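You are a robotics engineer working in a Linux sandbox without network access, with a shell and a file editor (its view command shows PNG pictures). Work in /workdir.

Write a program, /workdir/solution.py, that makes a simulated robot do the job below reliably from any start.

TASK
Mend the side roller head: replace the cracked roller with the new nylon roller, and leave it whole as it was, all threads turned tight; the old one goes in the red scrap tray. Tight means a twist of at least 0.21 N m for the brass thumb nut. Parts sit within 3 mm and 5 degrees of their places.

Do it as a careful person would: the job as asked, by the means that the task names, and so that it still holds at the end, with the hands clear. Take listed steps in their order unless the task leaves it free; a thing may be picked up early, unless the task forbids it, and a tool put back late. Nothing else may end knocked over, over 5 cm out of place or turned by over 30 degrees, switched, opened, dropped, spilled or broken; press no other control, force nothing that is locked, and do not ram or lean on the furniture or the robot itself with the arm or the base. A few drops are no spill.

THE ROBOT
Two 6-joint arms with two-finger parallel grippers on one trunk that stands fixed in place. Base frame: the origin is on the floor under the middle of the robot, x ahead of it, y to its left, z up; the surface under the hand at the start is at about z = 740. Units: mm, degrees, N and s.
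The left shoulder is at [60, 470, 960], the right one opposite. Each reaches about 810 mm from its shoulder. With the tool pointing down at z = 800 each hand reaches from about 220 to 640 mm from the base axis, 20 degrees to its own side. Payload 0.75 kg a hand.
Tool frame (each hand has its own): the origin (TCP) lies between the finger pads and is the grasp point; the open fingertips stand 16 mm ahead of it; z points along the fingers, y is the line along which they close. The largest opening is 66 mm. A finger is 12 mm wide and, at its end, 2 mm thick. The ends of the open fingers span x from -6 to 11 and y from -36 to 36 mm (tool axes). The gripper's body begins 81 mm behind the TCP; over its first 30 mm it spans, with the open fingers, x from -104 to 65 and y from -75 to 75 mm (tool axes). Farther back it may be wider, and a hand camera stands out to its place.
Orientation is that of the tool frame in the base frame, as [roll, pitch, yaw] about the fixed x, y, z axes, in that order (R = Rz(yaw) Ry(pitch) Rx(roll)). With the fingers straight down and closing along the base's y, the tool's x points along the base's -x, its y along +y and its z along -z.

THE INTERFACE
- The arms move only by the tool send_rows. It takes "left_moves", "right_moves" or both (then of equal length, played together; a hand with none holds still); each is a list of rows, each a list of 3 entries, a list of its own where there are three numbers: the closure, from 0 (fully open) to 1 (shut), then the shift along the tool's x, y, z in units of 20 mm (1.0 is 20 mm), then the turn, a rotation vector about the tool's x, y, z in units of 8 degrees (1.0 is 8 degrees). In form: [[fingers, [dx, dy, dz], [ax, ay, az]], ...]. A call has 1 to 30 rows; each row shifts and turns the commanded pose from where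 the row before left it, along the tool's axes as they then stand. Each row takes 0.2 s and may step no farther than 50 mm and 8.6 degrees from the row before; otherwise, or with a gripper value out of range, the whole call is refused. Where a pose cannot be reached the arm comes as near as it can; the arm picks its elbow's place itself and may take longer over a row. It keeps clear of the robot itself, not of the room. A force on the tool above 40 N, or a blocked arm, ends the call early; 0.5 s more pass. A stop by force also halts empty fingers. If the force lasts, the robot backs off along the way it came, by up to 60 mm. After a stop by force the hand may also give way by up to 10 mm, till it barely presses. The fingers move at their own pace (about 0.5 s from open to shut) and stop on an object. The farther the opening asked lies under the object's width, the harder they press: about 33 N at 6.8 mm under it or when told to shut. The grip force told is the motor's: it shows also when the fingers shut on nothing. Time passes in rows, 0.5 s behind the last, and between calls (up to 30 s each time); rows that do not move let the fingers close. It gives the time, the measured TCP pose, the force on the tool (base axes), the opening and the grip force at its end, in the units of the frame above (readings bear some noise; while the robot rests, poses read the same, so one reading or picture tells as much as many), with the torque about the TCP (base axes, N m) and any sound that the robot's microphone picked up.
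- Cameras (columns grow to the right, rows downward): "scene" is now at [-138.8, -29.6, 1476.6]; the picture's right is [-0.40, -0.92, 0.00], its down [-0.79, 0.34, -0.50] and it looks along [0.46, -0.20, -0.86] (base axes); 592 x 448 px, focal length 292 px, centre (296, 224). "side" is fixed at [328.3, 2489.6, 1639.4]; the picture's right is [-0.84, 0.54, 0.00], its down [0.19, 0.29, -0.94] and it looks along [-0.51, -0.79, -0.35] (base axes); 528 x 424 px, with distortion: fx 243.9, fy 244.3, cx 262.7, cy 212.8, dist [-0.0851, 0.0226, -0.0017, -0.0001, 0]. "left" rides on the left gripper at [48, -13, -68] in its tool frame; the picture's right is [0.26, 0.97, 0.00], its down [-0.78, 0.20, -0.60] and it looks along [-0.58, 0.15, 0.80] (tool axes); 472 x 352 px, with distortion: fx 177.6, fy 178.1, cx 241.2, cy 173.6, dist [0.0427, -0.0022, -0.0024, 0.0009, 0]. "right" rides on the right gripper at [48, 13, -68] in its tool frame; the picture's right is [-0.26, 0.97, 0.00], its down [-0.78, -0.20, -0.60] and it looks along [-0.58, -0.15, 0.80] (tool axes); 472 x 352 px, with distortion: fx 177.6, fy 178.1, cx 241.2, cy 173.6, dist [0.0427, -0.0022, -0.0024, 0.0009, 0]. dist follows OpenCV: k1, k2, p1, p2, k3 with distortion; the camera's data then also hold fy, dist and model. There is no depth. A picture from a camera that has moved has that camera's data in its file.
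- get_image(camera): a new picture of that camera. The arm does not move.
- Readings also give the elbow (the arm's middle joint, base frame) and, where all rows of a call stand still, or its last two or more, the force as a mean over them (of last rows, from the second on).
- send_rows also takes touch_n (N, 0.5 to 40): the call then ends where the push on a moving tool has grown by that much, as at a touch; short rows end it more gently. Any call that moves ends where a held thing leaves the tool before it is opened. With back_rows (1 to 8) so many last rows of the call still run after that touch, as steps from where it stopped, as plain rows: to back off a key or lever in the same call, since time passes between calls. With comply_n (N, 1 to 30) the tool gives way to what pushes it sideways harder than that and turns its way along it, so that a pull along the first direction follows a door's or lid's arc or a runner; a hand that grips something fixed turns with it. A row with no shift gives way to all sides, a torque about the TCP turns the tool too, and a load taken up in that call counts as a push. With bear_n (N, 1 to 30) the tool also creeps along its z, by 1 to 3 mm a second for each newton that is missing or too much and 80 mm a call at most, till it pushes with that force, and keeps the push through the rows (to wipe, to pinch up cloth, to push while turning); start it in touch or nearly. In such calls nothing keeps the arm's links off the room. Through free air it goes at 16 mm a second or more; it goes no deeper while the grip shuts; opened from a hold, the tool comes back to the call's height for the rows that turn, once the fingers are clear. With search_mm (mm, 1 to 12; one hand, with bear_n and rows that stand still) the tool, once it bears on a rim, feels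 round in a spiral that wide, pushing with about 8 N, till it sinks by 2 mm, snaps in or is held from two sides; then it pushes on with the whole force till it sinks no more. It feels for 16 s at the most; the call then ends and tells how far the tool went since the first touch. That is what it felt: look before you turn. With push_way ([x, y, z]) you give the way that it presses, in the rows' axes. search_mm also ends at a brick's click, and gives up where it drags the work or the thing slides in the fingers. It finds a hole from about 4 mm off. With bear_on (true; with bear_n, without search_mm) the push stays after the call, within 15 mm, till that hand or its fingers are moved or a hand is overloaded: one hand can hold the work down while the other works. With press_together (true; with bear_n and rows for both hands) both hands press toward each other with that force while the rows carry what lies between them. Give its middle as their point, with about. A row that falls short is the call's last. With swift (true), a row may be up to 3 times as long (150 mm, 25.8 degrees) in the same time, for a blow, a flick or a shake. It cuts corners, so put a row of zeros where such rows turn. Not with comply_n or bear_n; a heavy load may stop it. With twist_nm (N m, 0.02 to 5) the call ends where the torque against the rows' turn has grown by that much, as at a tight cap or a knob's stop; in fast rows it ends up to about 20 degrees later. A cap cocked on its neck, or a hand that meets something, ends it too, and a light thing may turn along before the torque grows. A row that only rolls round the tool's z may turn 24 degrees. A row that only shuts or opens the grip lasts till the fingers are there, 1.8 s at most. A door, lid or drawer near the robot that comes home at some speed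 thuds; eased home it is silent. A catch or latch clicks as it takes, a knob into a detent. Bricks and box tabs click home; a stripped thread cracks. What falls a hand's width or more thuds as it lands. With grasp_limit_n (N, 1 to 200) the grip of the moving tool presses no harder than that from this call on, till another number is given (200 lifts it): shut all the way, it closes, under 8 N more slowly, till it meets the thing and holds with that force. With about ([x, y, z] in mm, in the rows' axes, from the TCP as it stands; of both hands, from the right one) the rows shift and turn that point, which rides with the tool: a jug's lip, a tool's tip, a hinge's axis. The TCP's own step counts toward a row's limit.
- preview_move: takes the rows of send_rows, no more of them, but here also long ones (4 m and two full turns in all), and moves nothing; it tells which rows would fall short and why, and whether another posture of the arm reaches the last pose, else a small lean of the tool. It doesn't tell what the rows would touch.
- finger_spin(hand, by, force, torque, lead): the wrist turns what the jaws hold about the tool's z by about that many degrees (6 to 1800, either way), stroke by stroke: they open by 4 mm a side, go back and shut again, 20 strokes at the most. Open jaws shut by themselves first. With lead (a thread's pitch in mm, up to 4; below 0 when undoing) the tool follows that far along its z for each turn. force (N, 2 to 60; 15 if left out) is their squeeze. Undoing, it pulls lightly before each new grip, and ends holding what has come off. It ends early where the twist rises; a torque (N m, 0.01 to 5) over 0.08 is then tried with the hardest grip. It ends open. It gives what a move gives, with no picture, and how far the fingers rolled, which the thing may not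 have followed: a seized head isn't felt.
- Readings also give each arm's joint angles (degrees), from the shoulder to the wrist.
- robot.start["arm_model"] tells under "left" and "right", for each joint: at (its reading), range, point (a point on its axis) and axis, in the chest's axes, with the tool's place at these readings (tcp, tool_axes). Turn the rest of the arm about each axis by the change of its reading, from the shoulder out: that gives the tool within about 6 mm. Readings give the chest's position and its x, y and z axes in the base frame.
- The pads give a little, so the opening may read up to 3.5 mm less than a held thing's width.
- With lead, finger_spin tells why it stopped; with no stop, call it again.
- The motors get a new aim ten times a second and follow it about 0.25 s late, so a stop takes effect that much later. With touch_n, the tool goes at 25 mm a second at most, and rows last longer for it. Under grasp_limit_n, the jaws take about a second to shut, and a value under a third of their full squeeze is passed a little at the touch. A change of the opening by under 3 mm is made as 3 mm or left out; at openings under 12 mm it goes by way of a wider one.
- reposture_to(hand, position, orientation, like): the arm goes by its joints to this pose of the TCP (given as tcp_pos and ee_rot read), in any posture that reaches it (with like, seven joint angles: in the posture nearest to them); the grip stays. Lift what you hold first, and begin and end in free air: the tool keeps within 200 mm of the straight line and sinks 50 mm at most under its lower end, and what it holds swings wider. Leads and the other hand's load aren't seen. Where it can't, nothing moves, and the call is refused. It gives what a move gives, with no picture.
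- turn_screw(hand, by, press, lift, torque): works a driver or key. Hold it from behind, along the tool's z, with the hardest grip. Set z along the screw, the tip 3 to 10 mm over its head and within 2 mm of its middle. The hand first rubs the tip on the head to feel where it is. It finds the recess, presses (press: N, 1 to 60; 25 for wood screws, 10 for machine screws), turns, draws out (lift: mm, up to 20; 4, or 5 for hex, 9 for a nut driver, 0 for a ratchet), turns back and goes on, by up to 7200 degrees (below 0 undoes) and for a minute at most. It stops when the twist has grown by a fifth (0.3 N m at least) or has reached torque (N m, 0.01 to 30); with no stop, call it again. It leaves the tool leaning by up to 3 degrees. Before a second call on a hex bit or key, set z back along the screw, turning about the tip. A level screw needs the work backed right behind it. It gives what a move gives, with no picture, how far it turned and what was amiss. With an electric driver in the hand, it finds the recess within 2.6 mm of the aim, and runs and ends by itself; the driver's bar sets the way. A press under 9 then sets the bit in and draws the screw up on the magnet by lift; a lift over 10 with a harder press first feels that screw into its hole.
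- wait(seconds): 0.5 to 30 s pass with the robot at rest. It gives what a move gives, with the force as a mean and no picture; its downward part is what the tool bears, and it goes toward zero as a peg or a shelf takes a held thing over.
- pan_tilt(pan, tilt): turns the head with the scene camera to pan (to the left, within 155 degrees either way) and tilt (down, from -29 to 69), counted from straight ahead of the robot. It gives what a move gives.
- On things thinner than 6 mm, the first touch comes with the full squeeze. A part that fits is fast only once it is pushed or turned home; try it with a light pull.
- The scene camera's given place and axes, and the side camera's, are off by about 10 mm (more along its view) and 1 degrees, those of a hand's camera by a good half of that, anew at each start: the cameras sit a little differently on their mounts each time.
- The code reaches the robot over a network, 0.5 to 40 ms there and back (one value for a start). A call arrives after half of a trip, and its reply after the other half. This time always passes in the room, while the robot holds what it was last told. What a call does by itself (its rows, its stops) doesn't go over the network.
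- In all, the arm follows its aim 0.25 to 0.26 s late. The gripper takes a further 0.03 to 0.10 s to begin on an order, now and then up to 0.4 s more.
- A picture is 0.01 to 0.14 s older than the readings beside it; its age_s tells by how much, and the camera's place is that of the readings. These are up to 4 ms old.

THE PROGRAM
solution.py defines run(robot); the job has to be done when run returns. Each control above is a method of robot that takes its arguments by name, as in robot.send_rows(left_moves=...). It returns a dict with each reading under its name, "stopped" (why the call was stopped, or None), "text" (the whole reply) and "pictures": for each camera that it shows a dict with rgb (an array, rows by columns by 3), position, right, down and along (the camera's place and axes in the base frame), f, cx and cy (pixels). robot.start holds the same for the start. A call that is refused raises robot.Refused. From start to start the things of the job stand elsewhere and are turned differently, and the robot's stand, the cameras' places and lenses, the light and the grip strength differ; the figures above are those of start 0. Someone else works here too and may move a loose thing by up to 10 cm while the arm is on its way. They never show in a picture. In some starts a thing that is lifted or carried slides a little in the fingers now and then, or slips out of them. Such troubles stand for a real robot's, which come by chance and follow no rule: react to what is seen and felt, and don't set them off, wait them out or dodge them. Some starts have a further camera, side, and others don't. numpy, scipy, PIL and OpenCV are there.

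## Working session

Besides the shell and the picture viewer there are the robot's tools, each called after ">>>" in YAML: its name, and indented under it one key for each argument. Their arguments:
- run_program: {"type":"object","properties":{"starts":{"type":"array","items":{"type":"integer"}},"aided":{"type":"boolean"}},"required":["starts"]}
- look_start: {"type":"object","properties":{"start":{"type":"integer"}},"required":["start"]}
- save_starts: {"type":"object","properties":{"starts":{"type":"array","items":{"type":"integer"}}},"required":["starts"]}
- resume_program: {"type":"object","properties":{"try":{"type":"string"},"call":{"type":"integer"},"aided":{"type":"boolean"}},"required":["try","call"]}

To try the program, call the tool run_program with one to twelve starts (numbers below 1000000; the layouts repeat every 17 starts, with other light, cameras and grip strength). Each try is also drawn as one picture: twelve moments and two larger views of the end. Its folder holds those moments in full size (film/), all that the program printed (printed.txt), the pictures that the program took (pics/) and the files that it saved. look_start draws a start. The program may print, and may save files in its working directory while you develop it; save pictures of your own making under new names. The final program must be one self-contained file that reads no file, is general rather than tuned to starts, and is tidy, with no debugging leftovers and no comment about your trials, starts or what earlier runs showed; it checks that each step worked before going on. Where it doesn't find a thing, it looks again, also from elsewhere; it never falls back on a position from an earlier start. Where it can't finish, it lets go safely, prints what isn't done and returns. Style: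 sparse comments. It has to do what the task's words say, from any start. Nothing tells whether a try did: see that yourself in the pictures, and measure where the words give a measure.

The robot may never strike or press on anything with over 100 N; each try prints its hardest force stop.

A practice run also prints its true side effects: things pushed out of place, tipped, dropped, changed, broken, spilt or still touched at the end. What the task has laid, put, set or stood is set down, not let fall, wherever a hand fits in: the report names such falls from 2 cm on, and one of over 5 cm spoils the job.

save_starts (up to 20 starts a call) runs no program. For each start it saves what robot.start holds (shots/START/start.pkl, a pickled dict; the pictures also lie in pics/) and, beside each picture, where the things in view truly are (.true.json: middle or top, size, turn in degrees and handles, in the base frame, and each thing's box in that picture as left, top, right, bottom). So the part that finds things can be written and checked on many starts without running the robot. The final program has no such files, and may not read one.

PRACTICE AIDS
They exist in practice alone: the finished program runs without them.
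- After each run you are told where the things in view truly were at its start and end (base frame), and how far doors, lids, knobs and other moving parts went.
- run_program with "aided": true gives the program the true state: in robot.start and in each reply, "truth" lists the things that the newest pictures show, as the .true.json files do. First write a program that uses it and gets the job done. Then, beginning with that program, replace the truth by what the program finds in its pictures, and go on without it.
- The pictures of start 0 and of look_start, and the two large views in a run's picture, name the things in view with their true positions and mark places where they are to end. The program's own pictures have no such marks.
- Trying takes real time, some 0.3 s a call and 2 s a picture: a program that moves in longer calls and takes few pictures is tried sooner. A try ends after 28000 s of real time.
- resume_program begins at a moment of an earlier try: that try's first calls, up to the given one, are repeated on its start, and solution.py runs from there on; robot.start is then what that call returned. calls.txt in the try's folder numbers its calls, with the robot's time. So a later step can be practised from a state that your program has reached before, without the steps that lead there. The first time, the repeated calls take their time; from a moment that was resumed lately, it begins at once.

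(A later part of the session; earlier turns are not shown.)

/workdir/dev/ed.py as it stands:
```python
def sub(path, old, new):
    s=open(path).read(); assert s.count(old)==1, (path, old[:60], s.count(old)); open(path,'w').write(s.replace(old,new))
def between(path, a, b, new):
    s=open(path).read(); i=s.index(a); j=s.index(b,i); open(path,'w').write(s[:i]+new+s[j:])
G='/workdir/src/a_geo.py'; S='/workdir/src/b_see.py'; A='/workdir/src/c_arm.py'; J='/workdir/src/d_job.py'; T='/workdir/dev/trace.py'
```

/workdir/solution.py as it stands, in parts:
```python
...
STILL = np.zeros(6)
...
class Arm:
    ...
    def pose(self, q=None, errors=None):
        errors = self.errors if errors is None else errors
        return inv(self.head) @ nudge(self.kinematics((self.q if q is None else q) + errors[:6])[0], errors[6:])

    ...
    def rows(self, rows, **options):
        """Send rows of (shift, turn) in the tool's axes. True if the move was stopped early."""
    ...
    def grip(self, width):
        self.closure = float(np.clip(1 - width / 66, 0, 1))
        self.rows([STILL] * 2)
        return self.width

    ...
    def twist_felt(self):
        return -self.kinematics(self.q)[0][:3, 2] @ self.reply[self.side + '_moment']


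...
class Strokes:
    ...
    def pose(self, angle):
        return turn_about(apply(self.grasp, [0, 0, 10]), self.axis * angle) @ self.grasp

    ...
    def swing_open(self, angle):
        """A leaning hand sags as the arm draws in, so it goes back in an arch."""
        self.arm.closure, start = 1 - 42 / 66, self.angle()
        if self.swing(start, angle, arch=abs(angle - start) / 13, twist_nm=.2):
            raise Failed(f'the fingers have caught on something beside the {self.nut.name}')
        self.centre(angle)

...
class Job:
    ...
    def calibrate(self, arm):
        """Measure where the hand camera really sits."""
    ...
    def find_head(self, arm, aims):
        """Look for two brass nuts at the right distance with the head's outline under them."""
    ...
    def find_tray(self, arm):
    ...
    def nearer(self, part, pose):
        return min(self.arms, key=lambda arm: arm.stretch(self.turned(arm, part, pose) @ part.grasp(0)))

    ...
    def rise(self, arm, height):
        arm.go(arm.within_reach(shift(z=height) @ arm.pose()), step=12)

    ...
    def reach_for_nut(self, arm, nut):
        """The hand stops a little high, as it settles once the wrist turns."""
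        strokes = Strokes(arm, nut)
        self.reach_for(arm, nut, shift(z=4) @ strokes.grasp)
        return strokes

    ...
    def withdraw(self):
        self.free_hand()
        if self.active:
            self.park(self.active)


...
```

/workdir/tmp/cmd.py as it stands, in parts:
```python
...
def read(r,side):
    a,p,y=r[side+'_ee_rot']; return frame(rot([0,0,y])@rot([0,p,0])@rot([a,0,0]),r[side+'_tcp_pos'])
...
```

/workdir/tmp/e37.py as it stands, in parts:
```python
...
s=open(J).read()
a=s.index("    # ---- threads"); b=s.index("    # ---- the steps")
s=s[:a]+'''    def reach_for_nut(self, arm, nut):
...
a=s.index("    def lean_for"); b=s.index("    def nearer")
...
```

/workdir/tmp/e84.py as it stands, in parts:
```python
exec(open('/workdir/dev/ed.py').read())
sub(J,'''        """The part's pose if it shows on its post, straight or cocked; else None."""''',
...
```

View /workdir/tmp/sheet.png

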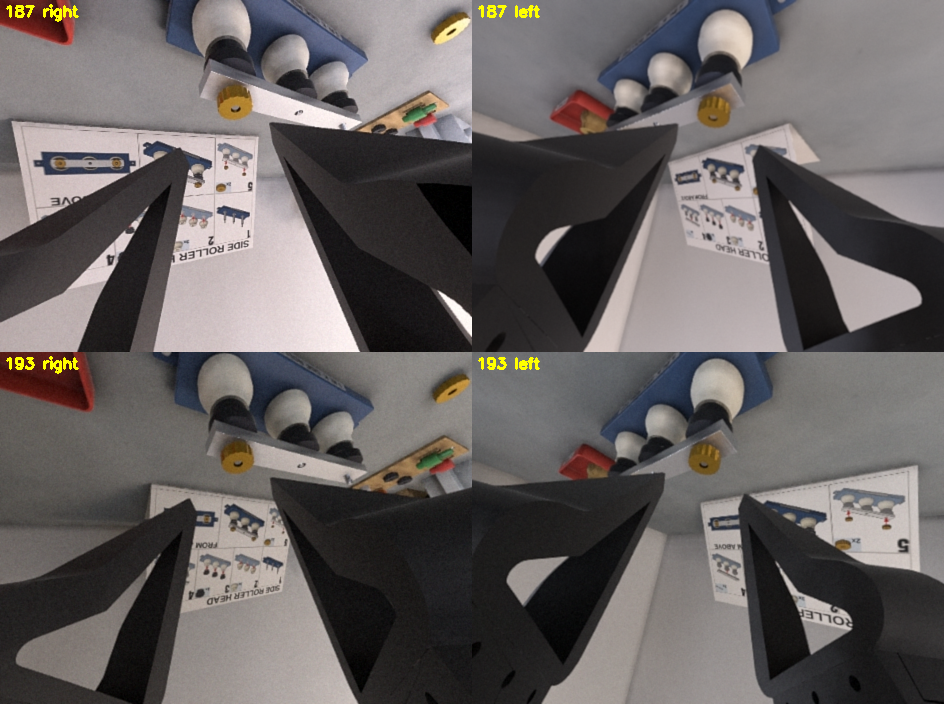

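>>> run_program:
  starts: [198,199,200,201,202,203,204,205,206,207,208,209]

```text
start 198: the program ran to its end; ended at 726 s after 393 calls; force stops 0; side effects: none; picture: runs/090_start198/film.png
truly, at the start (base frame, mm): nylon roller middle [450.0, 65.0, 784.0], turned -90.0 degrees; steel roller middle [450.0, 65.0, 818.0], turned -90.0 degrees; nylon roller middle [350.0, 74.0, 760.0], turned 55.0 degrees; steel roller middle [450.0, -20.0, 818.0], turned -90.0 degrees; nylon roller middle [450.0, -105.0, 784.0], turned -90.0 degrees; steel roller middle [450.0, -105.0, 818.0], turned -90.0 degrees; tie bar middle [450.0, -20.0, 839.0], turned -90.0 degrees; brass thumb nut middle [450.0, 65.0, 853.0], turned -90.0 degrees; cracked roller middle [450.0, -20.0, 784.0], turned -90.0 degrees; former scrap top [465.0, -295.0, 744.0], turned -90.0 degrees; red scrap tray middle [465.0, -295.0, 755.0], turned -90.0 degrees
truly, at the end (base frame, mm): nylon roller middle [450.0, 65.0, 784.0], turned -90.0 degrees; steel roller middle [450.0, 65.0, 818.0], turned -90.0 degrees; nylon roller middle [450.0, -20.0, 784.0], turned 37.0 degrees; steel roller middle [450.0, -20.0, 818.0], turned -115.0 degrees; nylon roller middle [450.0, -105.0, 784.0], turned -90.0 degrees; steel roller middle [450.0, -105.0, 818.0], turned -90.0 degrees; tie bar middle [450.0, -19.0, 839.0], turned -90.0 degrees; brass thumb nut middle [450.0, 65.0, 853.0], turned 129.0 degrees; brass thumb nut middle [450.0, -105.0, 853.0], turned 130.0 degrees; cracked roller middle [468.0, -294.0, 764.0], turned -115.0 degrees; former scrap top [465.0, -295.0, 744.0], turned -90.0 degrees; red scrap tray middle [465.0, -295.0, 755.0], turned -90.0 degrees
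The roller is replaced and the head is whole again.

start 199: the program ran to its end; ended at 738 s after 419 calls; force stops 0; side effects: none; picture: runs/090_start199/film.png
truly, at the start (base frame, mm): nylon roller middle [450.0, 15.0, 784.0], turned -90.0 degrees; steel roller middle [450.0, 15.0, 818.0], turned -90.0 degrees; nylon roller middle [338.0, 94.0, 760.0], turned -35.0 degrees; steel roller middle [450.0, -70.0, 818.0], turned -90.0 degrees; nylon roller middle [450.0, -155.0, 784.0], turned -90.0 degrees; steel roller middle [450.0, -155.0, 818.0], turned -90.0 degrees; tie bar middle [450.0, -70.0, 839.0], turned -90.0 degrees; brass thumb nut middle [450.0, 15.0, 853.0], turned -90.0 degrees; brass thumb nut middle [450.0, -155.0, 853.0], turned -90.0 degrees; cracked roller middle [450.0, -70.0, 784.0], turned -90.0 degrees; former scrap top [465.0, -345.0, 744.0], turned -90.0 degrees; hose spigot middle [433.0, 336.0, 765.0], turned -90.0 degrees; red scrap tray middle [465.0, -345.0, 755.0], turned -90.0 degrees; roller leaflet middle [710.0, -37.0, 873.0], turned -71.0 degrees; black thumb nut middle [510.0, 336.0, 756.0], turned 90.0 degrees; vent cap middle [573.0, 336.0, 757.0], turned 90.0 degrees
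truly, at the end (base frame, mm): nylon roller middle [450.0, 15.0, 784.0], turned -90.0 degrees; steel roller middle [450.0, 15.0, 818.0], turned -90.0 degrees; nylon roller middle [450.0, -70.0, 784.0], turned -54.0 degrees; steel roller middle [450.0, -70.0, 818.0], turned -63.0 degrees; nylon roller middle [450.0, -155.0, 784.0], turned -90.0 degrees; steel roller middle [450.0, -155.0, 818.0], turned -90.0 degrees; tie bar middle [451.0, -69.0, 839.0], turned -90.0 degrees; brass thumb nut middle [450.0, 15.0, 853.0], turned -29.0 degrees; brass thumb nut middle [450.0, -155.0, 853.0], turned -164.0 degrees; cracked roller middle [465.0, -345.0, 764.0], turned -119.0 degrees; former scrap top [465.0, -345.0, 744.0], turned -90.0 degrees; hose spigot middle [433.0, 336.0, 765.0], turned -90.0 degrees; drain plug middle [443.0, 408.0, 765.0], turned -90.0 degrees; red scrap tray middle [465.0, -345.0, 755.0], turned -90.0 degrees; black thumb nut middle [510.0, 336.0, 756.0], turned 90.0 degrees; black thumb nut middle [510.0, 408.0, 756.0], turned 90.0 degrees
The roller is replaced and the head is whole again.

start 200: the program ran to its end; ended at 745 s after 404 calls; force stops 0; side effects: none; picture: runs/090_start200/film.png
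truly, at the start (base frame, mm): nylon roller middle [450.0, 15.0, 784.0], turned -90.0 degrees; steel roller middle [450.0, 15.0, 818.0], turned -90.0 degrees; nylon roller middle [400.0, 114.0, 760.0], turned 136.0 degrees; steel roller middle [450.0, -70.0, 818.0], turned -90.0 degrees; nylon roller middle [450.0, -155.0, 784.0], turned -90.0 degrees; steel roller middle [450.0, -155.0, 818.0], turned -90.0 degrees; tie bar middle [450.0, -70.0, 839.0], turned -90.0 degrees; brass thumb nut middle [450.0, 15.0, 853.0], turned -90.0 degrees; brass thumb nut middle [450.0, -155.0, 853.0], turned -90.0 degrees; cracked roller middle [450.0, -70.0, 784.0], turned -90.0 degrees; former scrap top [465.0, -345.0, 744.0], turned -90.0 degrees; hose spigot middle [433.0, 336.0, 765.0], turned -90.0 degrees; red scrap tray middle [465.0, -345.0, 755.0], turned -90.0 degrees; drain plug middle [443.0, 408.0, 765.0], turned -90.0 degrees
truly, at the end (base frame, mm): nylon roller middle [450.0, 15.0, 784.0], turned -90.0 degrees; steel roller middle [450.0, 15.0, 818.0], turned -90.0 degrees; nylon roller middle [450.0, -70.0, 784.0], turned 110.0 degrees; steel roller middle [450.0, -70.0, 818.0], turned -31.0 degrees; nylon roller middle [450.0, -155.0, 784.0], turned -90.0 degrees; steel roller middle [450.0, -155.0, 818.0], turned -90.0 degrees; tie bar middle [450.0, -70.0, 839.0], turned -90.0 degrees; brass thumb nut middle [450.0, 15.0, 853.0], turned 135.0 degrees; brass thumb nut middle [450.0, -155.0, 853.0], turned -162.0 degrees; cracked roller middle [464.0, -344.0, 764.0], turned -119.0 degrees; former scrap top [465.0, -345.0, 744.0], turned -90.0 degrees; hose spigot middle [433.0, 336.0, 765.0], turned -90.0 degrees; drain plug middle [443.0, 408.0, 765.0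], turned -90.0 degrees; red scrap tray middle [465.0, -345.0, 755.0], turned -90.0 degrees; float ball middle [573.0, 408.0, 769.0], turned 90.0 degrees
Trying again because a part has slipped in the right hand.
The roller is replaced and the head is whole again.

start 201: the program ran to its end; ended at 915 s after 473 calls; force stops 0; side effects: none; picture: runs/090_start201/film.png
truly, at the start (base frame, mm): nylon roller middle [450.0, 15.0, 784.0], turned -90.0 degrees; steel roller middle [450.0, 15.0, 818.0], turned -90.0 degrees; nylon roller middle [333.0, 153.0, 760.0], turned -20.0 degrees; steel roller middle [450.0, -70.0, 818.0], turned -90.0 degrees; nylon roller middle [450.0, -155.0, 784.0], turned -90.0 degrees; steel roller middle [450.0, -155.0, 818.0], turned -90.0 degrees; tie bar middle [450.0, -70.0, 839.0], turned -90.0 degrees; brass thumb nut middle [450.0, 15.0, 853.0], turned -90.0 degrees; brass thumb nut middle [450.0, -155.0, 853.0], turned -90.0 degrees; cracked roller middle [450.0, -70.0, 784.0], turned -90.0 degrees; former scrap top [465.0, -345.0, 744.0], turned -90.0 degrees; red scrap tray middle [465.0, -345.0, 755.0], turned -90.0 degrees; hose spigot middle [433.0, 336.0, 765.0], turned -90.0 degrees; roller leaflet middle [724.0, -206.0, 873.0], turned -105.0 degrees
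truly, at the end (base frame, mm): nylon roller middle [450.0, 15.0, 784.0], turned -90.0 degrees; steel roller middle [450.0, 15.0, 818.0], turned -90.0 degrees; nylon roller middle [450.0, -70.0, 784.0], turned -64.0 degrees; steel roller middle [450.0, -70.0, 818.0], turned -59.0 degrees; nylon roller middle [450.0, -155.0, 784.0], turned -90.0 degrees; steel roller middle [450.0, -155.0, 818.0], turned -90.0 degrees; tie bar middle [451.0, -69.0, 839.0], turned -90.0 degrees; brass thumb nut middle [450.0, 15.0, 853.0], turned 158.0 degrees; brass thumb nut middle [450.0, -155.0, 853.0], turned 137.0 degrees; cracked roller middle [467.0, -343.0, 764.0], turned -118.0 degrees; former scrap top [465.0, -345.0, 744.0], turned -90.0 degrees; red scrap tray middle [465.0, -345.0, 755.0], turned -90.0 degrees
Trying again because a part has slipped in the right hand.
The roller is replaced and the head is whole again.

start 202: the program ran to its end; ended at 753 s after 408 calls; force stops 0; side effects: none; picture: runs/090_start202/film.png
truly, at the start (base frame, mm): nylon roller middle [450.0, 15.0, 784.0], turned -90.0 degrees; steel roller middle [450.0, 15.0, 818.0], turned -90.0 degrees; nylon roller middle [466.0, 149.0, 760.0], turned 89.0 degrees; steel roller middle [450.0, -70.0, 818.0], turned -90.0 degrees; nylon roller middle [450.0, -155.0, 784.0], turned -90.0 degrees; steel roller middle [450.0, -155.0, 818.0], turned -90.0 degrees; tie bar middle [450.0, -70.0, 839.0], turned -90.0 degrees; brass thumb nut middle [450.0, 15.0, 853.0], turned -90.0 degrees; brass thumb nut middle [450.0, -155.0, 853.0], turned -90.0 degrees; cracked roller middle [450.0, -70.0, 784.0], turned -90.0 degrees; former scrap top [465.0, -345.0, 744.0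], turned -90.0 degrees; red scrap tray middle [465.0, -345.0, 755.0], turned -90.0 degrees; hose spigot middle [433.0, 336.0, 765.0], turned -90.0 degrees; black thumb nut middle [510.0, 336.0, 756.0], turned 90.0 degrees; drain plug middle [443.0, 408.0, 765.0], turned -90.0 degrees
truly, at the end (base frame, mm): nylon roller middle [450.0, 15.0, 784.0], turned -90.0 degrees; steel roller middle [450.0, 15.0, 818.0], turned -90.0 degrees; nylon roller middle [450.0, -70.0, 784.0], turned 53.0 degrees; steel roller middle [450.0, -70.0, 818.0], turned -117.0 degrees; nylon roller middle [450.0, -155.0, 784.0], turned -90.0 degrees; steel roller middle [450.0, -155.0, 818.0], turned -90.0 degrees; tie bar middle [450.0, -71.0, 839.0], turned -90.0 degrees; brass thumb nut middle [450.0, 15.0, 853.0], turned 150.0 degrees; brass thumb nut middle [450.0, -155.0, 853.0], turned -172.0 degrees; cracked roller middle [467.0, -344.0, 764.0], turned -119.0 degrees; former scrap top [465.0, -345.0, 744.0], turned -90.0 degrees; red scrap tray middle [465.0, -345.0, 755.0], turned -90.0 degrees
The roller is replaced and the head is whole again.

start 203: the program ran to its end; ended at 980 s after 487 calls; force stops 0; side effects: none; picture: runs/090_start203/film.png
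truly, at the start (base frame, mm): nylon roller middle [500.0, 15.0, 784.0], turned -90.0 degrees; steel roller middle [500.0, 15.0, 818.0], turned -90.0 degrees; nylon roller middle [541.0, 160.0, 760.0], turned 70.0 degrees; steel roller middle [500.0, -70.0, 818.0], turned -90.0 degrees; nylon roller middle [500.0, -155.0, 784.0], turned -90.0 degrees; steel roller middle [500.0, -155.0, 818.0], turned -90.0 degrees; tie bar middle [500.0, -70.0, 839.0], turned -90.0 degrees; brass thumb nut middle [500.0, 15.0, 853.0], turned -90.0 degrees; brass thumb nut middle [500.0, -155.0, 853.0], turned -90.0 degrees; cracked roller middle [500.0, -70.0, 784.0], turned -90.0 degrees; former scrap top [515.0, -345.0, 744.0], turned -90.0 degrees; hose spigot middle [483.0, 336.0, 765.0], turned -90.0 degrees; roller leaflet middle [719.0, 5.0, 873.0], turned -92.0 degrees; drain plug middle [492.0, 408.0, 765.0], turned -90.0 degrees; red scrap tray middle [515.0, -345.0, 755.0], turned -90.0 degrees
truly, at the end (base frame, mm): nylon roller middle [500.0, 15.0, 784.0], turned -90.0 degrees; steel roller middle [500.0, 15.0, 818.0], turned -90.0 degrees; nylon roller middle [500.0, -70.0, 784.0], turned 29.0 degrees; steel roller middle [500.0, -70.0, 818.0], turned -92.0 degrees; nylon roller middle [500.0, -155.0, 784.0], turned -90.0 degrees; steel roller middle [500.0, -155.0, 818.0], turned -90.0 degrees; tie bar middle [501.0, -69.0, 839.0], turned -90.0 degrees; brass thumb nut middle [500.0, 15.0, 853.0], turned 4.0 degrees; brass thumb nut middle [500.0, -155.0, 853.0], turned 149.0 degrees; cracked roller middle [514.0, -344.0, 764.0], turned -118.0 degrees; former scrap top [515.0, -345.0, 744.0], turned -90.0 degrees; hose spigot middle [483.0, 336.0, 765.0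], turned -90.0 degrees; drain plug middle [492.0, 408.0, 765.0], turned -90.0 degrees; red scrap tray middle [515.0, -345.0, 755.0], turned -90.0 degrees
The roller is replaced and the head is whole again.

start 204: the program ran to its end; ended at 700 s after 394 calls; force stops 0; side effects: none; picture: runs/090_start204/film.png
truly, at the start (base frame, mm): nylon roller middle [450.0, 65.0, 784.0], turned -90.0 degrees; steel roller middle [450.0, 65.0, 818.0], turned -90.0 degrees; nylon roller middle [344.0, 52.0, 760.0], turned 110.0 degrees; steel roller middle [450.0, -20.0, 818.0], turned -90.0 degrees; nylon roller middle [450.0, -105.0, 784.0], turned -90.0 degrees; steel roller middle [450.0, -105.0, 818.0], turned -90.0 degrees; tie bar middle [450.0, -20.0, 839.0], turned -90.0 degrees; brass thumb nut middle [450.0, 65.0, 853.0], turned -90.0 degrees; brass thumb nut middle [450.0, -105.0, 853.0], turned -90.0 degrees; cracked roller middle [450.0, -20.0, 784.0], turned -90.0 degrees; former scrap top [465.0, -295.0, 744.0], turned -90.0 degrees; hose spigot middle [433.0, 386.0, 765.0], turned -90.0 degrees; red scrap tray middle [465.0, -295.0, 755.0], turned -90.0 degrees; drain plug middle [443.0, 458.0, 765.0], turned -90.0 degrees
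truly, at the end (base frame, mm): nylon roller middle [450.0, 65.0, 784.0], turned -90.0 degrees; steel roller middle [450.0, 65.0, 818.0], turned -90.0 degrees; nylon roller middle [450.0, -20.0, 784.0], turned 98.0 degrees; steel roller middle [450.0, -20.0, 818.0], turned -116.0 degrees; nylon roller middle [450.0, -105.0, 784.0], turned -90.0 degrees; steel roller middle [450.0, -105.0, 818.0], turned -90.0 degrees; tie bar middle [450.0, -20.0, 839.0], turned -90.0 degrees; brass thumb nut middle [450.0, 65.0, 853.0], turned 129.0 degrees; brass thumb nut middle [450.0, -105.0, 853.0], turned 138.0 degrees; cracked roller middle [465.0, -295.0, 764.0], turned -114.0 degrees; former scrap top [465.0, -295.0, 744.0], turned -90.0 degrees; red scrap tray middle [465.0, -295.0, 755.0], turned -90.0 degrees
The roller is replaced and the head is whole again.

start 205: the program ran to its end; ended at 715 s after 400 calls; force stops 0; side effects: none; picture: runs/090_start205/film.png
truly, at the start (base frame, mm): nylon roller middle [450.0, 15.0, 784.0], turned -90.0 degrees; steel roller middle [450.0, 15.0, 818.0], turned -90.0 degrees; nylon roller middle [576.0, 161.0, 760.0], turned 5.0 degrees; steel roller middle [450.0, -70.0, 818.0], turned -90.0 degrees; nylon roller middle [450.0, -155.0, 784.0], turned -90.0 degrees; tie bar middle [450.0, -70.0, 839.0], turned -90.0 degrees; brass thumb nut middle [450.0, 15.0, 853.0], turned -90.0 degrees; cracked roller middle [450.0, -70.0, 784.0], turned -90.0 degrees; former scrap top [465.0, -345.0, 744.0], turned -90.0 degrees; red scrap tray middle [465.0, -345.0, 755.0], turned -90.0 degrees
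truly, at the end (base frame, mm): nylon roller middle [450.0, 15.0, 784.0], turned -90.0 degrees; steel roller middle [450.0, 15.0, 818.0], turned -90.0 degrees; nylon roller middle [450.0, -70.0, 784.0], turned -66.0 degrees; steel roller middle [450.0, -70.0, 818.0], turned -63.0 degrees; nylon roller middle [450.0, -155.0, 784.0], turned -90.0 degrees; steel roller middle [450.0, -155.0, 818.0], turned -90.0 degrees; tie bar middle [451.0, -69.0, 839.0], turned -90.0 degrees; brass thumb nut middle [450.0, 15.0, 853.0], turned 179.0 degrees; brass thumb nut middle [450.0, -155.0, 853.0], turned -175.0 degrees; cracked roller middle [469.0, -345.0, 764.0], turned -118.0 degrees; former scrap top [465.0, -345.0, 744.0], turned -90.0 degrees; red scrap tray middle [465.0, -345.0, 755.0], turned -90.0 degrees; float ball middle [573.0, 408.0, 769.0], turned 90.0 degrees; vent cap middle [573.0, 336.0, 757.0], turned 90.0 degrees
The roller is replaced and the head is whole again.

start 206: the program ran to its end; ended at 991 s after 485 calls; force stops 0; side effects: none; picture: runs/090_start206/film.png
truly, at the start (base frame, mm): nylon roller middle [500.0, -35.0, 784.0], turned -90.0 degrees; steel roller middle [500.0, -35.0, 818.0], turned -90.0 degrees; nylon roller middle [403.0, 45.0, 760.0], turned -115.0 degrees; nylon roller middle [500.0, -205.0, 784.0], turned -90.0 degrees; steel roller middle [500.0, -205.0, 818.0], turned -90.0 degrees; tie bar middle [500.0, -120.0, 839.0], turned -90.0 degrees; brass thumb nut middle [500.0, -205.0, 853.0], turned -90.0 degrees; cracked roller middle [500.0, -120.0, 784.0], turned -90.0 degrees; former scrap top [515.0, -395.0, 744.0], turned -90.0 degrees; leaf basket middle [485.0, 825.0, 776.0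], turned 90.0 degrees; filter lid middle [640.0, 590.0, 803.0], turned -90.0 degrees; coarse screen middle [615.0, 808.0, 784.0], turned -90.0 degrees; drain plug middle [492.0, 358.0, 765.0], turned -90.0 degrees; weir plate middle [615.0, 850.0, 784.0], turned -90.0 degrees; fine screen middle [615.0, 892.0, 784.0], turned -90.0 degrees; black thumb nut middle [560.0, 358.0, 756.0], turned 90.0 degrees
truly, at the end (base frame, mm): nylon roller middle [500.0, -35.0, 784.0], turned -90.0 degrees; steel roller middle [500.0, -35.0, 818.0], turned -90.0 degrees; nylon roller middle [500.0, -120.0, 784.0], turned -128.0 degrees; steel roller middle [500.0, -120.0, 818.0], turned -96.0 degrees; nylon roller middle [500.0, -205.0, 784.0], turned -90.0 degrees; steel roller middle [500.0, -205.0, 818.0], turned -90.0 degrees; tie bar middle [501.0, -119.0, 839.0], turned -90.0 degrees; brass thumb nut middle [500.0, -35.0, 853.0], turned 143.0 degrees; brass thumb nut middle [500.0, -205.0, 853.0], turned 132.0 degrees; cracked roller middle [515.0, -395.0, 764.0], turned -123.0 degrees; former scrap top [515.0, -395.0, 744.0], turned -90.0 degrees; drain plug middle [492.0, 358.0, 765.0], turned -90.0 degrees; hose spigot middle [483.0, 286.0, 765.0], turned -90.0 degrees; red scrap tray middle [515.0, -395.0, 755.0], turned -90.0 degrees
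Trying again because a part has slipped in the right hand.
The roller is replaced and the head is whole again.

start 207: the program ran to its end; ended at 798 s after 420 calls; force stops 0; side effects: none; picture: runs/090_start207/film.png
truly, at the start (base frame, mm): nylon roller middle [450.0, 15.0, 784.0], turned -90.0 degrees; steel roller middle [450.0, 15.0, 818.0], turned -90.0 degrees; nylon roller middle [286.0, 33.0, 760.0], turned 145.0 degrees; steel roller middle [450.0, -70.0, 818.0], turned -90.0 degrees; nylon roller middle [450.0, -155.0, 784.0], turned -90.0 degrees; steel roller middle [450.0, -155.0, 818.0], turned -90.0 degrees; tie bar middle [450.0, -70.0, 839.0], turned -90.0 degrees; brass thumb nut middle [450.0, 15.0, 853.0], turned -90.0 degrees; brass thumb nut middle [450.0, -155.0, 853.0], turned -90.0 degrees; cracked roller middle [450.0, -70.0, 784.0], turned -90.0 degrees; former scrap top [465.0, -345.0, 744.0], turned -90.0 degrees; red scrap tray middle [465.0, -345.0, 755.0], turned -90.0 degrees; hose spigot middle [433.0, 336.0, 765.0], turned -90.0 degrees
truly, at the end (base frame, mm): nylon roller middle [450.0, 15.0, 784.0], turned -90.0 degrees; steel roller middle [450.0, 15.0, 818.0], turned -90.0 degrees; nylon roller middle [450.0, -70.0, 784.0], turned 122.0 degrees; steel roller middle [450.0, -70.0, 818.0], turned -14.0 degrees; nylon roller middle [450.0, -155.0, 784.0], turned -90.0 degrees; steel roller middle [450.0, -155.0, 818.0], turned -90.0 degrees; tie bar middle [450.0, -71.0, 839.0], turned -90.0 degrees; brass thumb nut middle [450.0, 15.0, 853.0], turned 173.0 degrees; brass thumb nut middle [450.0, -155.0, 853.0], turned -68.0 degrees; cracked roller middle [470.0, -344.0, 764.0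], turned -118.0 degrees; former scrap top [465.0, -345.0, 744.0], turned -90.0 degrees; hose spigot middle [433.0, 336.0, 765.0], turned -90.0 degrees; red scrap tray middle [465.0, -345.0, 755.0], turned -90.0 degrees; float ball middle [573.0, 408.0, 769.0], turned 90.0 degrees
Trying again because a part has slipped in the right hand.
The roller is replaced and the head is whole again.

start 208: the program ran to its end; ended at 749 s after 411 calls; force stops 0; side effects: none; picture: runs/090_start208/film.png
truly, at the start (base frame, mm): nylon roller middle [450.0, 65.0, 784.0], turned -90.0 degrees; steel roller middle [450.0, 65.0, 818.0], turned -90.0 degrees; nylon roller middle [471.0, 290.0, 760.0], turned 99.0 degrees; nylon roller middle [450.0, -105.0, 784.0], turned -90.0 degrees; steel roller middle [450.0, -105.0, 818.0], turned -90.0 degrees; tie bar middle [450.0, -20.0, 839.0], turned -90.0 degrees; brass thumb nut middle [450.0, 65.0, 853.0], turned -90.0 degrees; brass thumb nut middle [450.0, -105.0, 853.0], turned -90.0 degrees; cracked roller middle [450.0, -20.0, 784.0], turned -90.0 degrees; former scrap top [465.0, -295.0, 744.0], turned -90.0 degrees; red scrap tray middle [465.0, -295.0, 755.0], turned -90.0 degrees
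truly, at the end (base frame, mm): nylon roller middle [450.0, 65.0, 784.0], turned -90.0 degrees; steel roller middle [450.0, 65.0, 818.0], turned -90.0 degrees; nylon roller middle [450.0, -20.0, 784.0], turned 55.0 degrees; steel roller middle [450.0, -20.0, 818.0], turned -87.0 degrees; nylon roller middle [450.0, -105.0, 784.0], turned -90.0 degrees; steel roller middle [450.0, -105.0, 818.0], turned -90.0 degrees; tie bar middle [451.0, -19.0, 839.0], turned -90.0 degrees; brass thumb nut middle [450.0, 65.0, 853.0], turned 114.0 degrees; brass thumb nut middle [450.0, -105.0, 853.0], turned 160.0 degrees; cracked roller middle [467.0, -295.0, 764.0], turned -114.0 degrees; former scrap top [465.0, -295.0, 744.0], turned -90.0 degrees; red scrap tray middle [465.0, -295.0, 755.0], turned -90.0 degrees; float ball middle [573.0, 458.0, 769.0], turned 90.0 degrees
The roller is replaced and the head is whole again.

start 209: the program ran to its end; ended at 686 s after 387 calls; force stops 0; side effects: none; picture: runs/090_start209/film.png
truly, at the start (base frame, mm): nylon roller middle [450.0, -85.0, 784.0], turned -90.0 degrees; steel roller middle [450.0, -85.0, 818.0], turned -90.0 degrees; nylon roller middle [338.0, 68.0, 760.0], turned -166.0 degrees; nylon roller middle [450.0, -255.0, 784.0], turned -90.0 degrees; tie bar middle [450.0, -170.0, 839.0], turned -90.0 degrees; cracked roller middle [450.0, -170.0, 784.0], turned -90.0 degrees; former scrap top [465.0, -445.0, 744.0], turned -90.0 degrees; filter lid middle [590.0, 540.0, 803.0], turned -90.0 degrees; leaf basket middle [435.0, 775.0, 776.0], turned 90.0 degrees; coarse screen middle [565.0, 758.0, 784.0], turned -90.0 degrees; weir plate middle [565.0, 800.0, 784.0],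 turned -90.0 degrees; fine screen middle [565.0, 842.0, 784.0], turned -90.0 degrees; drain plug middle [443.0, 308.0, 765.0], turned -90.0 degrees; red scrap tray middle [465.0, -445.0, 755.0], turned -90.0 degrees; black thumb nut middle [510.0, 308.0, 756.0], turned 90.0 degrees; float ball middle [573.0, 308.0, 769.0], turned 90.0 degrees
truly, at the end (base frame, mm): nylon roller middle [450.0, -85.0, 784.0], turned -90.0 degrees; steel roller middle [450.0, -85.0, 818.0], turned -90.0 degrees; nylon roller middle [450.0, -170.0, 784.0], turned 170.0 degrees; steel roller middle [450.0, -170.0, 818.0], turned -68.0 degrees; nylon roller middle [450.0, -255.0, 784.0], turned -90.0 degrees; steel roller middle [450.0, -255.0, 818.0], turned -90.0 degrees; tie bar middle [451.0, -169.0, 839.0], turned -90.0 degrees; brass thumb nut middle [450.0, -85.0, 853.0], turned -134.0 degrees; brass thumb nut middle [450.0, -255.0, 853.0], turned 157.0 degrees; cracked roller middle [468.0, -449.0, 764.0], turned -133.0 degrees; drain plug middle [443.0, 308.0, 765.0], turned -90.0 degrees; hose spigot middle [433.0, 236.0, 765.0], turned -90.0 degrees; red scrap tray middle [465.0, -445.0, 755.0], turned -90.0 degrees; filter lid middle [590.0, 540.0, 803.0], turned -90.0 degrees
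The roller is replaced and the head is whole again.
```

```bash
cd /workdir; cat dev/probe.py | head -50; tail -2 runs/090_start199/calls.txt runs/090_start207/calls.txt 2>/dev/null || for s in 199 207; do tail -n2 runs/090_start$s/calls.txt; done
```

```text
import time
def run(robot):
    s=robot.start
    print({k:v for k,v in s.items() if k.startswith(('stopped','heard','right_tcp','right_ee','right_wid','time'))})
    for i in range(26):
        r=robot.get_image(camera='scene')
        t=r.get('truth') or []
        t=t if isinstance(t,list) else t['things']
        print(r.get('time_s'),[(a['centre'],a.get('tilt')) for a in t if 'brass' in a['name']])
        time.sleep(.2 if i<14 else .5)
418 733.9 s send_rows
419 737.6 s send_rows
419 793.8 s send_rows
420 797.5 s send_rows
```

```bash
cd /workdir; cat > dev/torque.py <<'E'


def nut_angles(robot,arm):
    t=robot.get_image(camera='scene').get('truth') or []; t=t if isinstance(t,list) else t['things']
    t2=robot.get_image(camera=arm.side).get('truth') or []; t+=t2 if isinstance(t2,list) else t2['things']
    return sorted({(round(a['centre'][1]),str({k:v for k,v in a.items() if k in('turn','yaw','turned')})) for a in t if 'brass' in a['name']})
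def run(robot):
    job=Job(robot); job.calibrate(job.left); job.calibrate(job.right)
    job.find_head(job.right,[(470,-80),(470,-200)]); job.find_tray(job.right); job.left.head=job.right.head
    job.find_head(job.left,[(0,0),(0,-70)])
    for nut in job.nuts:
        arm=job.nearer(nut,nut.seat); s=job.reach_for_nut(arm,nut)
        s.swing_open(-30); arm.closure=1-18/66; arm.rows([STILL]*3)
        print(nut.name,'before',nut_angles(robot,arm))
        for i in range(12):
            arm.rows([np.r_[0,0,0,-3*arm.pose()[2,:3]],STILL]); tw=arm.twist_felt()
            print('   twist',round(tw,2),nut_angles(robot,arm))
            if tw>.3: break
        arm.grip(42); job.rise(arm,45)
    job.withdraw()
E
cat src/*.py dev/torque.py > solution.py
```

```text
(no output)
```

>>> resume_program:
  try: "090_start199"
  call: 419
  aided: true

```text
start 199: the program crashed; ended at 738 s after 0 calls; force stops 0; side effects: none; picture: runs/091_start199/film.png
truly, at the start (base frame, mm): nylon roller middle [450.0, 15.0, 784.0], turned -90.0 degrees; steel roller middle [450.0, 15.0, 818.0], turned -90.0 degrees; nylon roller middle [338.0, 94.0, 760.0], turned -35.0 degrees; steel roller middle [450.0, -70.0, 818.0], turned -90.0 degrees; nylon roller middle [450.0, -155.0, 784.0], turned -90.0 degrees; steel roller middle [450.0, -155.0, 818.0], turned -90.0 degrees; tie bar middle [450.0, -70.0, 839.0], turned -90.0 degrees; brass thumb nut middle [450.0, 15.0, 853.0], turned -90.0 degrees; brass thumb nut middle [450.0, -155.0, 853.0], turned -90.0 degrees; cracked roller middle [450.0, -70.0, 784.0], turned -90.0 degrees; former scrap top [465.0, -345.0, 744.0], turned -90.0 degrees; hose spigot middle [433.0, 336.0, 765.0], turned -90.0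 degrees; red scrap tray middle [465.0, -345.0, 755.0], turned -90.0 degrees; roller leaflet middle [710.0, -37.0, 873.0], turned -71.0 degrees; black thumb nut middle [510.0, 336.0, 756.0], turned 90.0 degrees; vent cap middle [573.0, 336.0, 757.0], turned 90.0 degrees
truly, at the end (base frame, mm): nylon roller middle [450.0, 15.0, 784.0], turned -90.0 degrees; steel roller middle [450.0, 15.0, 818.0], turned -90.0 degrees; nylon roller middle [450.0, -70.0, 784.0], turned -54.0 degrees; steel roller middle [450.0, -70.0, 818.0], turned -63.0 degrees; nylon roller middle [450.0, -155.0, 784.0], turned -90.0 degrees; steel roller middle [450.0, -155.0, 818.0], turned -90.0 degrees; tie bar middle [451.0, -69.0, 839.0], turned -90.0 degrees; brass thumb nut middle [450.0, 15.0, 853.0], turned -29.0 degrees; brass thumb nut middle [450.0, -155.0, 853.0], turned -164.0 degrees; cracked roller middle [465.0, -345.0, 764.0], turned -119.0 degrees; former scrap top [465.0, -345.0, 744.0], turned -90.0 degrees; hose spigot middle [433.0, 336.0, 765.0], turned -90.0 degrees; drain plug middle [443.0, 408.0, 765.0], turned -90.0 degrees; red scrap tray middle [465.0, -345.0, 755.0], turned -90.0 degrees; black thumb nut middle [510.0, 336.0, 756.0], turned 90.0 degrees; black thumb nut middle [510.0, 408.0, 756.0], turned 90.0 degrees
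Traceback (most recent call last):
  File "solution.py", line 1812, in run
    job=Job(robot); job.calibrate(job.left); job.calibrate(job.right)
  File "solution.py", line 1020, in __init__
    self.arms = self.left, self.right = Arm(robot, 'left'), Arm(robot, 'right')
                                        ~~~^^^^^^^^^^^^^^^
  File "solution.py", line 543, in __init__
    self.given = self.mount = inv(self.kinematics(self.q)[0]) @ View(start['pictures'][side], 0).read
                                                                     ~~~~~~~~~~~~~~~~~^^^^^^
KeyError: 'left'
```

>>> resume_program:
  try: "090_start207"
  call: 420
  aided: true

```text
start 207: the program crashed; ended at 797 s after 0 calls; force stops 0; side effects: none; picture: runs/092_start207/film.png
truly, at the start (base frame, mm): nylon roller middle [450.0, 15.0, 784.0], turned -90.0 degrees; steel roller middle [450.0, 15.0, 818.0], turned -90.0 degrees; nylon roller middle [286.0, 33.0, 760.0], turned 145.0 degrees; steel roller middle [450.0, -70.0, 818.0], turned -90.0 degrees; nylon roller middle [450.0, -155.0, 784.0], turned -90.0 degrees; steel roller middle [450.0, -155.0, 818.0], turned -90.0 degrees; tie bar middle [450.0, -70.0, 839.0], turned -90.0 degrees; brass thumb nut middle [450.0, 15.0, 853.0], turned -90.0 degrees; brass thumb nut middle [450.0, -155.0, 853.0], turned -90.0 degrees; cracked roller middle [450.0, -70.0, 784.0], turned -90.0 degrees; former scrap top [465.0, -345.0, 744.0], turned -90.0 degrees; red scrap tray middle [465.0, -345.0, 755.0], turned -90.0 degrees; hose spigot middle [433.0, 336.0, 765.0], turned -90.0 degrees
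truly, at the end (base frame, mm): nylon roller middle [450.0, 15.0, 784.0], turned -90.0 degrees; steel roller middle [450.0, 15.0, 818.0], turned -90.0 degrees; nylon roller middle [450.0, -70.0, 784.0], turned 122.0 degrees; steel roller middle [450.0, -70.0, 818.0], turned -14.0 degrees; nylon roller middle [450.0, -155.0, 784.0], turned -90.0 degrees; steel roller middle [450.0, -155.0, 818.0], turned -90.0 degrees; tie bar middle [450.0, -71.0, 839.0], turned -90.0 degrees; brass thumb nut middle [450.0, 15.0, 853.0], turned 173.0 degrees; brass thumb nut middle [450.0, -155.0, 853.0], turned -68.0 degrees; cracked roller middle [470.0, -344.0, 764.0], turned -118.0 degrees; former scrap top [465.0, -345.0, 744.0], turned -90.0 degrees; hose spigot middle [433.0, 336.0, 765.0], turned -90.0 degrees; drain plug middle [443.0, 408.0, 765.0], turned -90.0 degrees; red scrap tray middle [465.0, -345.0, 755.0], turned -90.0 degrees; black thumb nut middle [510.0, 408.0, 756.0], turned 90.0 degrees; float ball middle [573.0, 408.0, 769.0], turned 90.0 degrees
Traceback (most recent call last):
  File "solution.py", line 1812, in run
    job=Job(robot); job.calibrate(job.left); job.calibrate(job.right)
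  File "solution.py", line 1020, in __init__
    self.arms = self.left, self.right = Arm(robot, 'left'), Arm(robot, 'right')
                                        ~~~^^^^^^^^^^^^^^^
  File "solution.py", line 543, in __init__
    self.given = self.mount = inv(self.kinematics(self.q)[0]) @ View(start['pictures'][side], 0).read
                                                                     ~~~~~~~~~~~~~~~~~^^^^^^
KeyError: 'left'
```

```bash
cd /workdir; cp tmp/solution_089.py solution.py; cat src/*.py | cmp - solution.py && cmp solution.py runs/090_start209/solution.py && echo "clean file restored"
```

```text
clean file restored
```

```bash
cd /workdir; python - <<'E'
exec(open('/workdir/dev/ed.py').read())
sub('dev/torque.py',"    job=Job(robot); job.calibrate(job.left)","    robot.start['pictures']={s:robot.get_image(camera=s)['pictures'][s] for s in('left','right')}\n    job=Job(robot); job.calibrate(job.left)")
E
cat src/*.py dev/torque.py > solution.py
```

```text
(no output)
```

>>> resume_program:
  try: "090_start199"
  call: 419
  aided: true

```text
start 199: the program ran to its end; ended at 819 s after 84 calls; force stops 0; side effects: none; picture: runs/093_start199/film.png
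truly, at the start (base frame, mm): nylon roller middle [450.0, 15.0, 784.0], turned -90.0 degrees; steel roller middle [450.0, 15.0, 818.0], turned -90.0 degrees; nylon roller middle [338.0, 94.0, 760.0], turned -35.0 degrees; steel roller middle [450.0, -70.0, 818.0], turned -90.0 degrees; nylon roller middle [450.0, -155.0, 784.0], turned -90.0 degrees; steel roller middle [450.0, -155.0, 818.0], turned -90.0 degrees; tie bar middle [450.0, -70.0, 839.0], turned -90.0 degrees; brass thumb nut middle [450.0, 15.0, 853.0], turned -90.0 degrees; brass thumb nut middle [450.0, -155.0, 853.0], turned -90.0 degrees; cracked roller middle [450.0, -70.0, 784.0], turned -90.0 degrees; former scrap top [465.0, -345.0, 744.0], turned -90.0 degrees; hose spigot middle [433.0, 336.0, 765.0], turned -90.0 degrees; red scrap tray middle [465.0, -345.0, 755.0], turned -90.0 degrees; roller leaflet middle [710.0, -37.0, 873.0], turned -71.0 degrees; black thumb nut middle [510.0, 336.0, 756.0], turned 90.0 degrees; vent cap middle [573.0, 336.0, 757.0], turned 90.0 degrees
truly, at the end (base frame, mm): nylon roller middle [450.0, 15.0, 784.0], turned -90.0 degrees; steel roller middle [450.0, 15.0, 818.0], turned -90.0 degrees; nylon roller middle [450.0, -70.0, 784.0], turned -54.0 degrees; steel roller middle [450.0, -70.0, 818.0], turned -63.0 degrees; nylon roller middle [450.0, -155.0, 784.0], turned -90.0 degrees; steel roller middle [450.0, -155.0, 818.0], turned -90.0 degrees; tie bar middle [451.0, -69.0, 839.0], turned -90.0 degrees; brass thumb nut middle [450.0, 15.0, 853.0], turned -29.0 degrees; brass thumb nut middle [450.0, -155.0, 853.0], turned -169.0 degrees; cracked roller middle [465.0, -345.0, 764.0], turned -119.0 degrees; former scrap top [465.0, -345.0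, 744.0], turned -90.0 degrees; hose spigot middle [433.0, 336.0, 765.0], turned -90.0 degrees; drain plug middle [443.0, 408.0, 765.0], turned -90.0 degrees; red scrap tray middle [465.0, -345.0, 755.0], turned -90.0 degrees; black thumb nut middle [510.0, 336.0, 756.0], turned 90.0 degrees; black thumb nut middle [510.0, 408.0, 756.0], turned 90.0 degrees
right thumb nut before [(-155, "{'yaw': -164.0}"), (15, "{'yaw': -29.0}")]
   twist 0.16 [(-155, "{'yaw': -164.0}"), (15, "{'yaw': -29.0}")]
   twist 0.21 [(-155, "{'yaw': -165.0}"), (15, "{'yaw': -29.0}")]
   twist 0.22 [(-155, "{'yaw': -166.0}"), (15, "{'yaw': -29.0}")]
   twist 0.27 [(-155, "{'yaw': -168.0}"), (15, "{'yaw': -29.0}")]
   twist 0.31 [(-155, "{'yaw': -169.0}"), (15, "{'yaw': -29.0}")]
left thumb nut before [(-155, "{'yaw': -169.0}"), (15, "{'yaw': -29.0}")]
   twist 0.43 [(-155, "{'yaw': -169.0}"), (15, "{'yaw': -29.0}")]
```

>>> resume_program:
  try: "090_start207"
  call: 420
  aided: true

```text
start 207: the program ran to its end; ended at 878 s after 77 calls; force stops 0; side effects: none; picture: runs/094_start207/film.png
truly, at the start (base frame, mm): nylon roller middle [450.0, 15.0, 784.0], turned -90.0 degrees; steel roller middle [450.0, 15.0, 818.0], turned -90.0 degrees; nylon roller middle [286.0, 33.0, 760.0], turned 145.0 degrees; steel roller middle [450.0, -70.0, 818.0], turned -90.0 degrees; nylon roller middle [450.0, -155.0, 784.0], turned -90.0 degrees; steel roller middle [450.0, -155.0, 818.0], turned -90.0 degrees; tie bar middle [450.0, -70.0, 839.0], turned -90.0 degrees; brass thumb nut middle [450.0, 15.0, 853.0], turned -90.0 degrees; brass thumb nut middle [450.0, -155.0, 853.0], turned -90.0 degrees; cracked roller middle [450.0, -70.0, 784.0], turned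 -90.0 degrees; former scrap top [465.0, -345.0, 744.0], turned -90.0 degrees; red scrap tray middle [465.0, -345.0, 755.0], turned -90.0 degrees; hose spigot middle [433.0, 336.0, 765.0], turned -90.0 degrees
truly, at the end (base frame, mm): nylon roller middle [450.0, 15.0, 784.0], turned -90.0 degrees; steel roller middle [450.0, 15.0, 818.0], turned -90.0 degrees; nylon roller middle [450.0, -70.0, 784.0], turned 122.0 degrees; steel roller middle [450.0, -70.0, 818.0], turned -14.0 degrees; nylon roller middle [450.0, -155.0, 784.0], turned -90.0 degrees; steel roller middle [450.0, -155.0, 818.0], turned -90.0 degrees; tie bar middle [450.0, -71.0, 839.0], turned -90.0 degrees; brass thumb nut middle [450.0, 15.0, 853.0], turned 172.0 degrees; brass thumb nut middle [450.0, -155.0, 853.0], turned -69.0 degrees; cracked roller middle [470.0, -344.0, 764.0], turned -118.0 degrees; former scrap top [465.0, -345.0, 744.0], turned -90.0 degrees; hose spigot middle [433.0, 336.0, 765.0], turned -90.0 degrees; red scrap tray middle [465.0, -345.0, 755.0], turned -90.0 degrees; float ball middle [573.0, 408.0, 769.0], turned 90.0 degrees
right thumb nut before [(-155, "{'yaw': -68.0}"), (15, "{'yaw': 173.0}")]
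   twist 0.27 [(-155, "{'yaw': -69.0}"), (15, "{'yaw': 173.0}")]
   twist 0.34 [(-155, "{'yaw': -69.0}"), (15, "{'yaw': 173.0}")]
left thumb nut before [(-155, "{'yaw': -69.0}"), (15, "{'yaw': 173.0}")]
   twist 0.23 [(-155, "{'yaw': -69.0}"), (15, "{'yaw': 173.0}")]
   twist 0.39 [(-155, "{'yaw': -69.0}"), (15, "{'yaw': 172.0}")]
```

```bash
cd /workdir; cp tmp/solution_089.py solution.py; cat src/*.py | cmp - solution.py && cmp solution.py runs/090_start209/solution.py && echo "clean file restored"
```

```text
clean file restored
```

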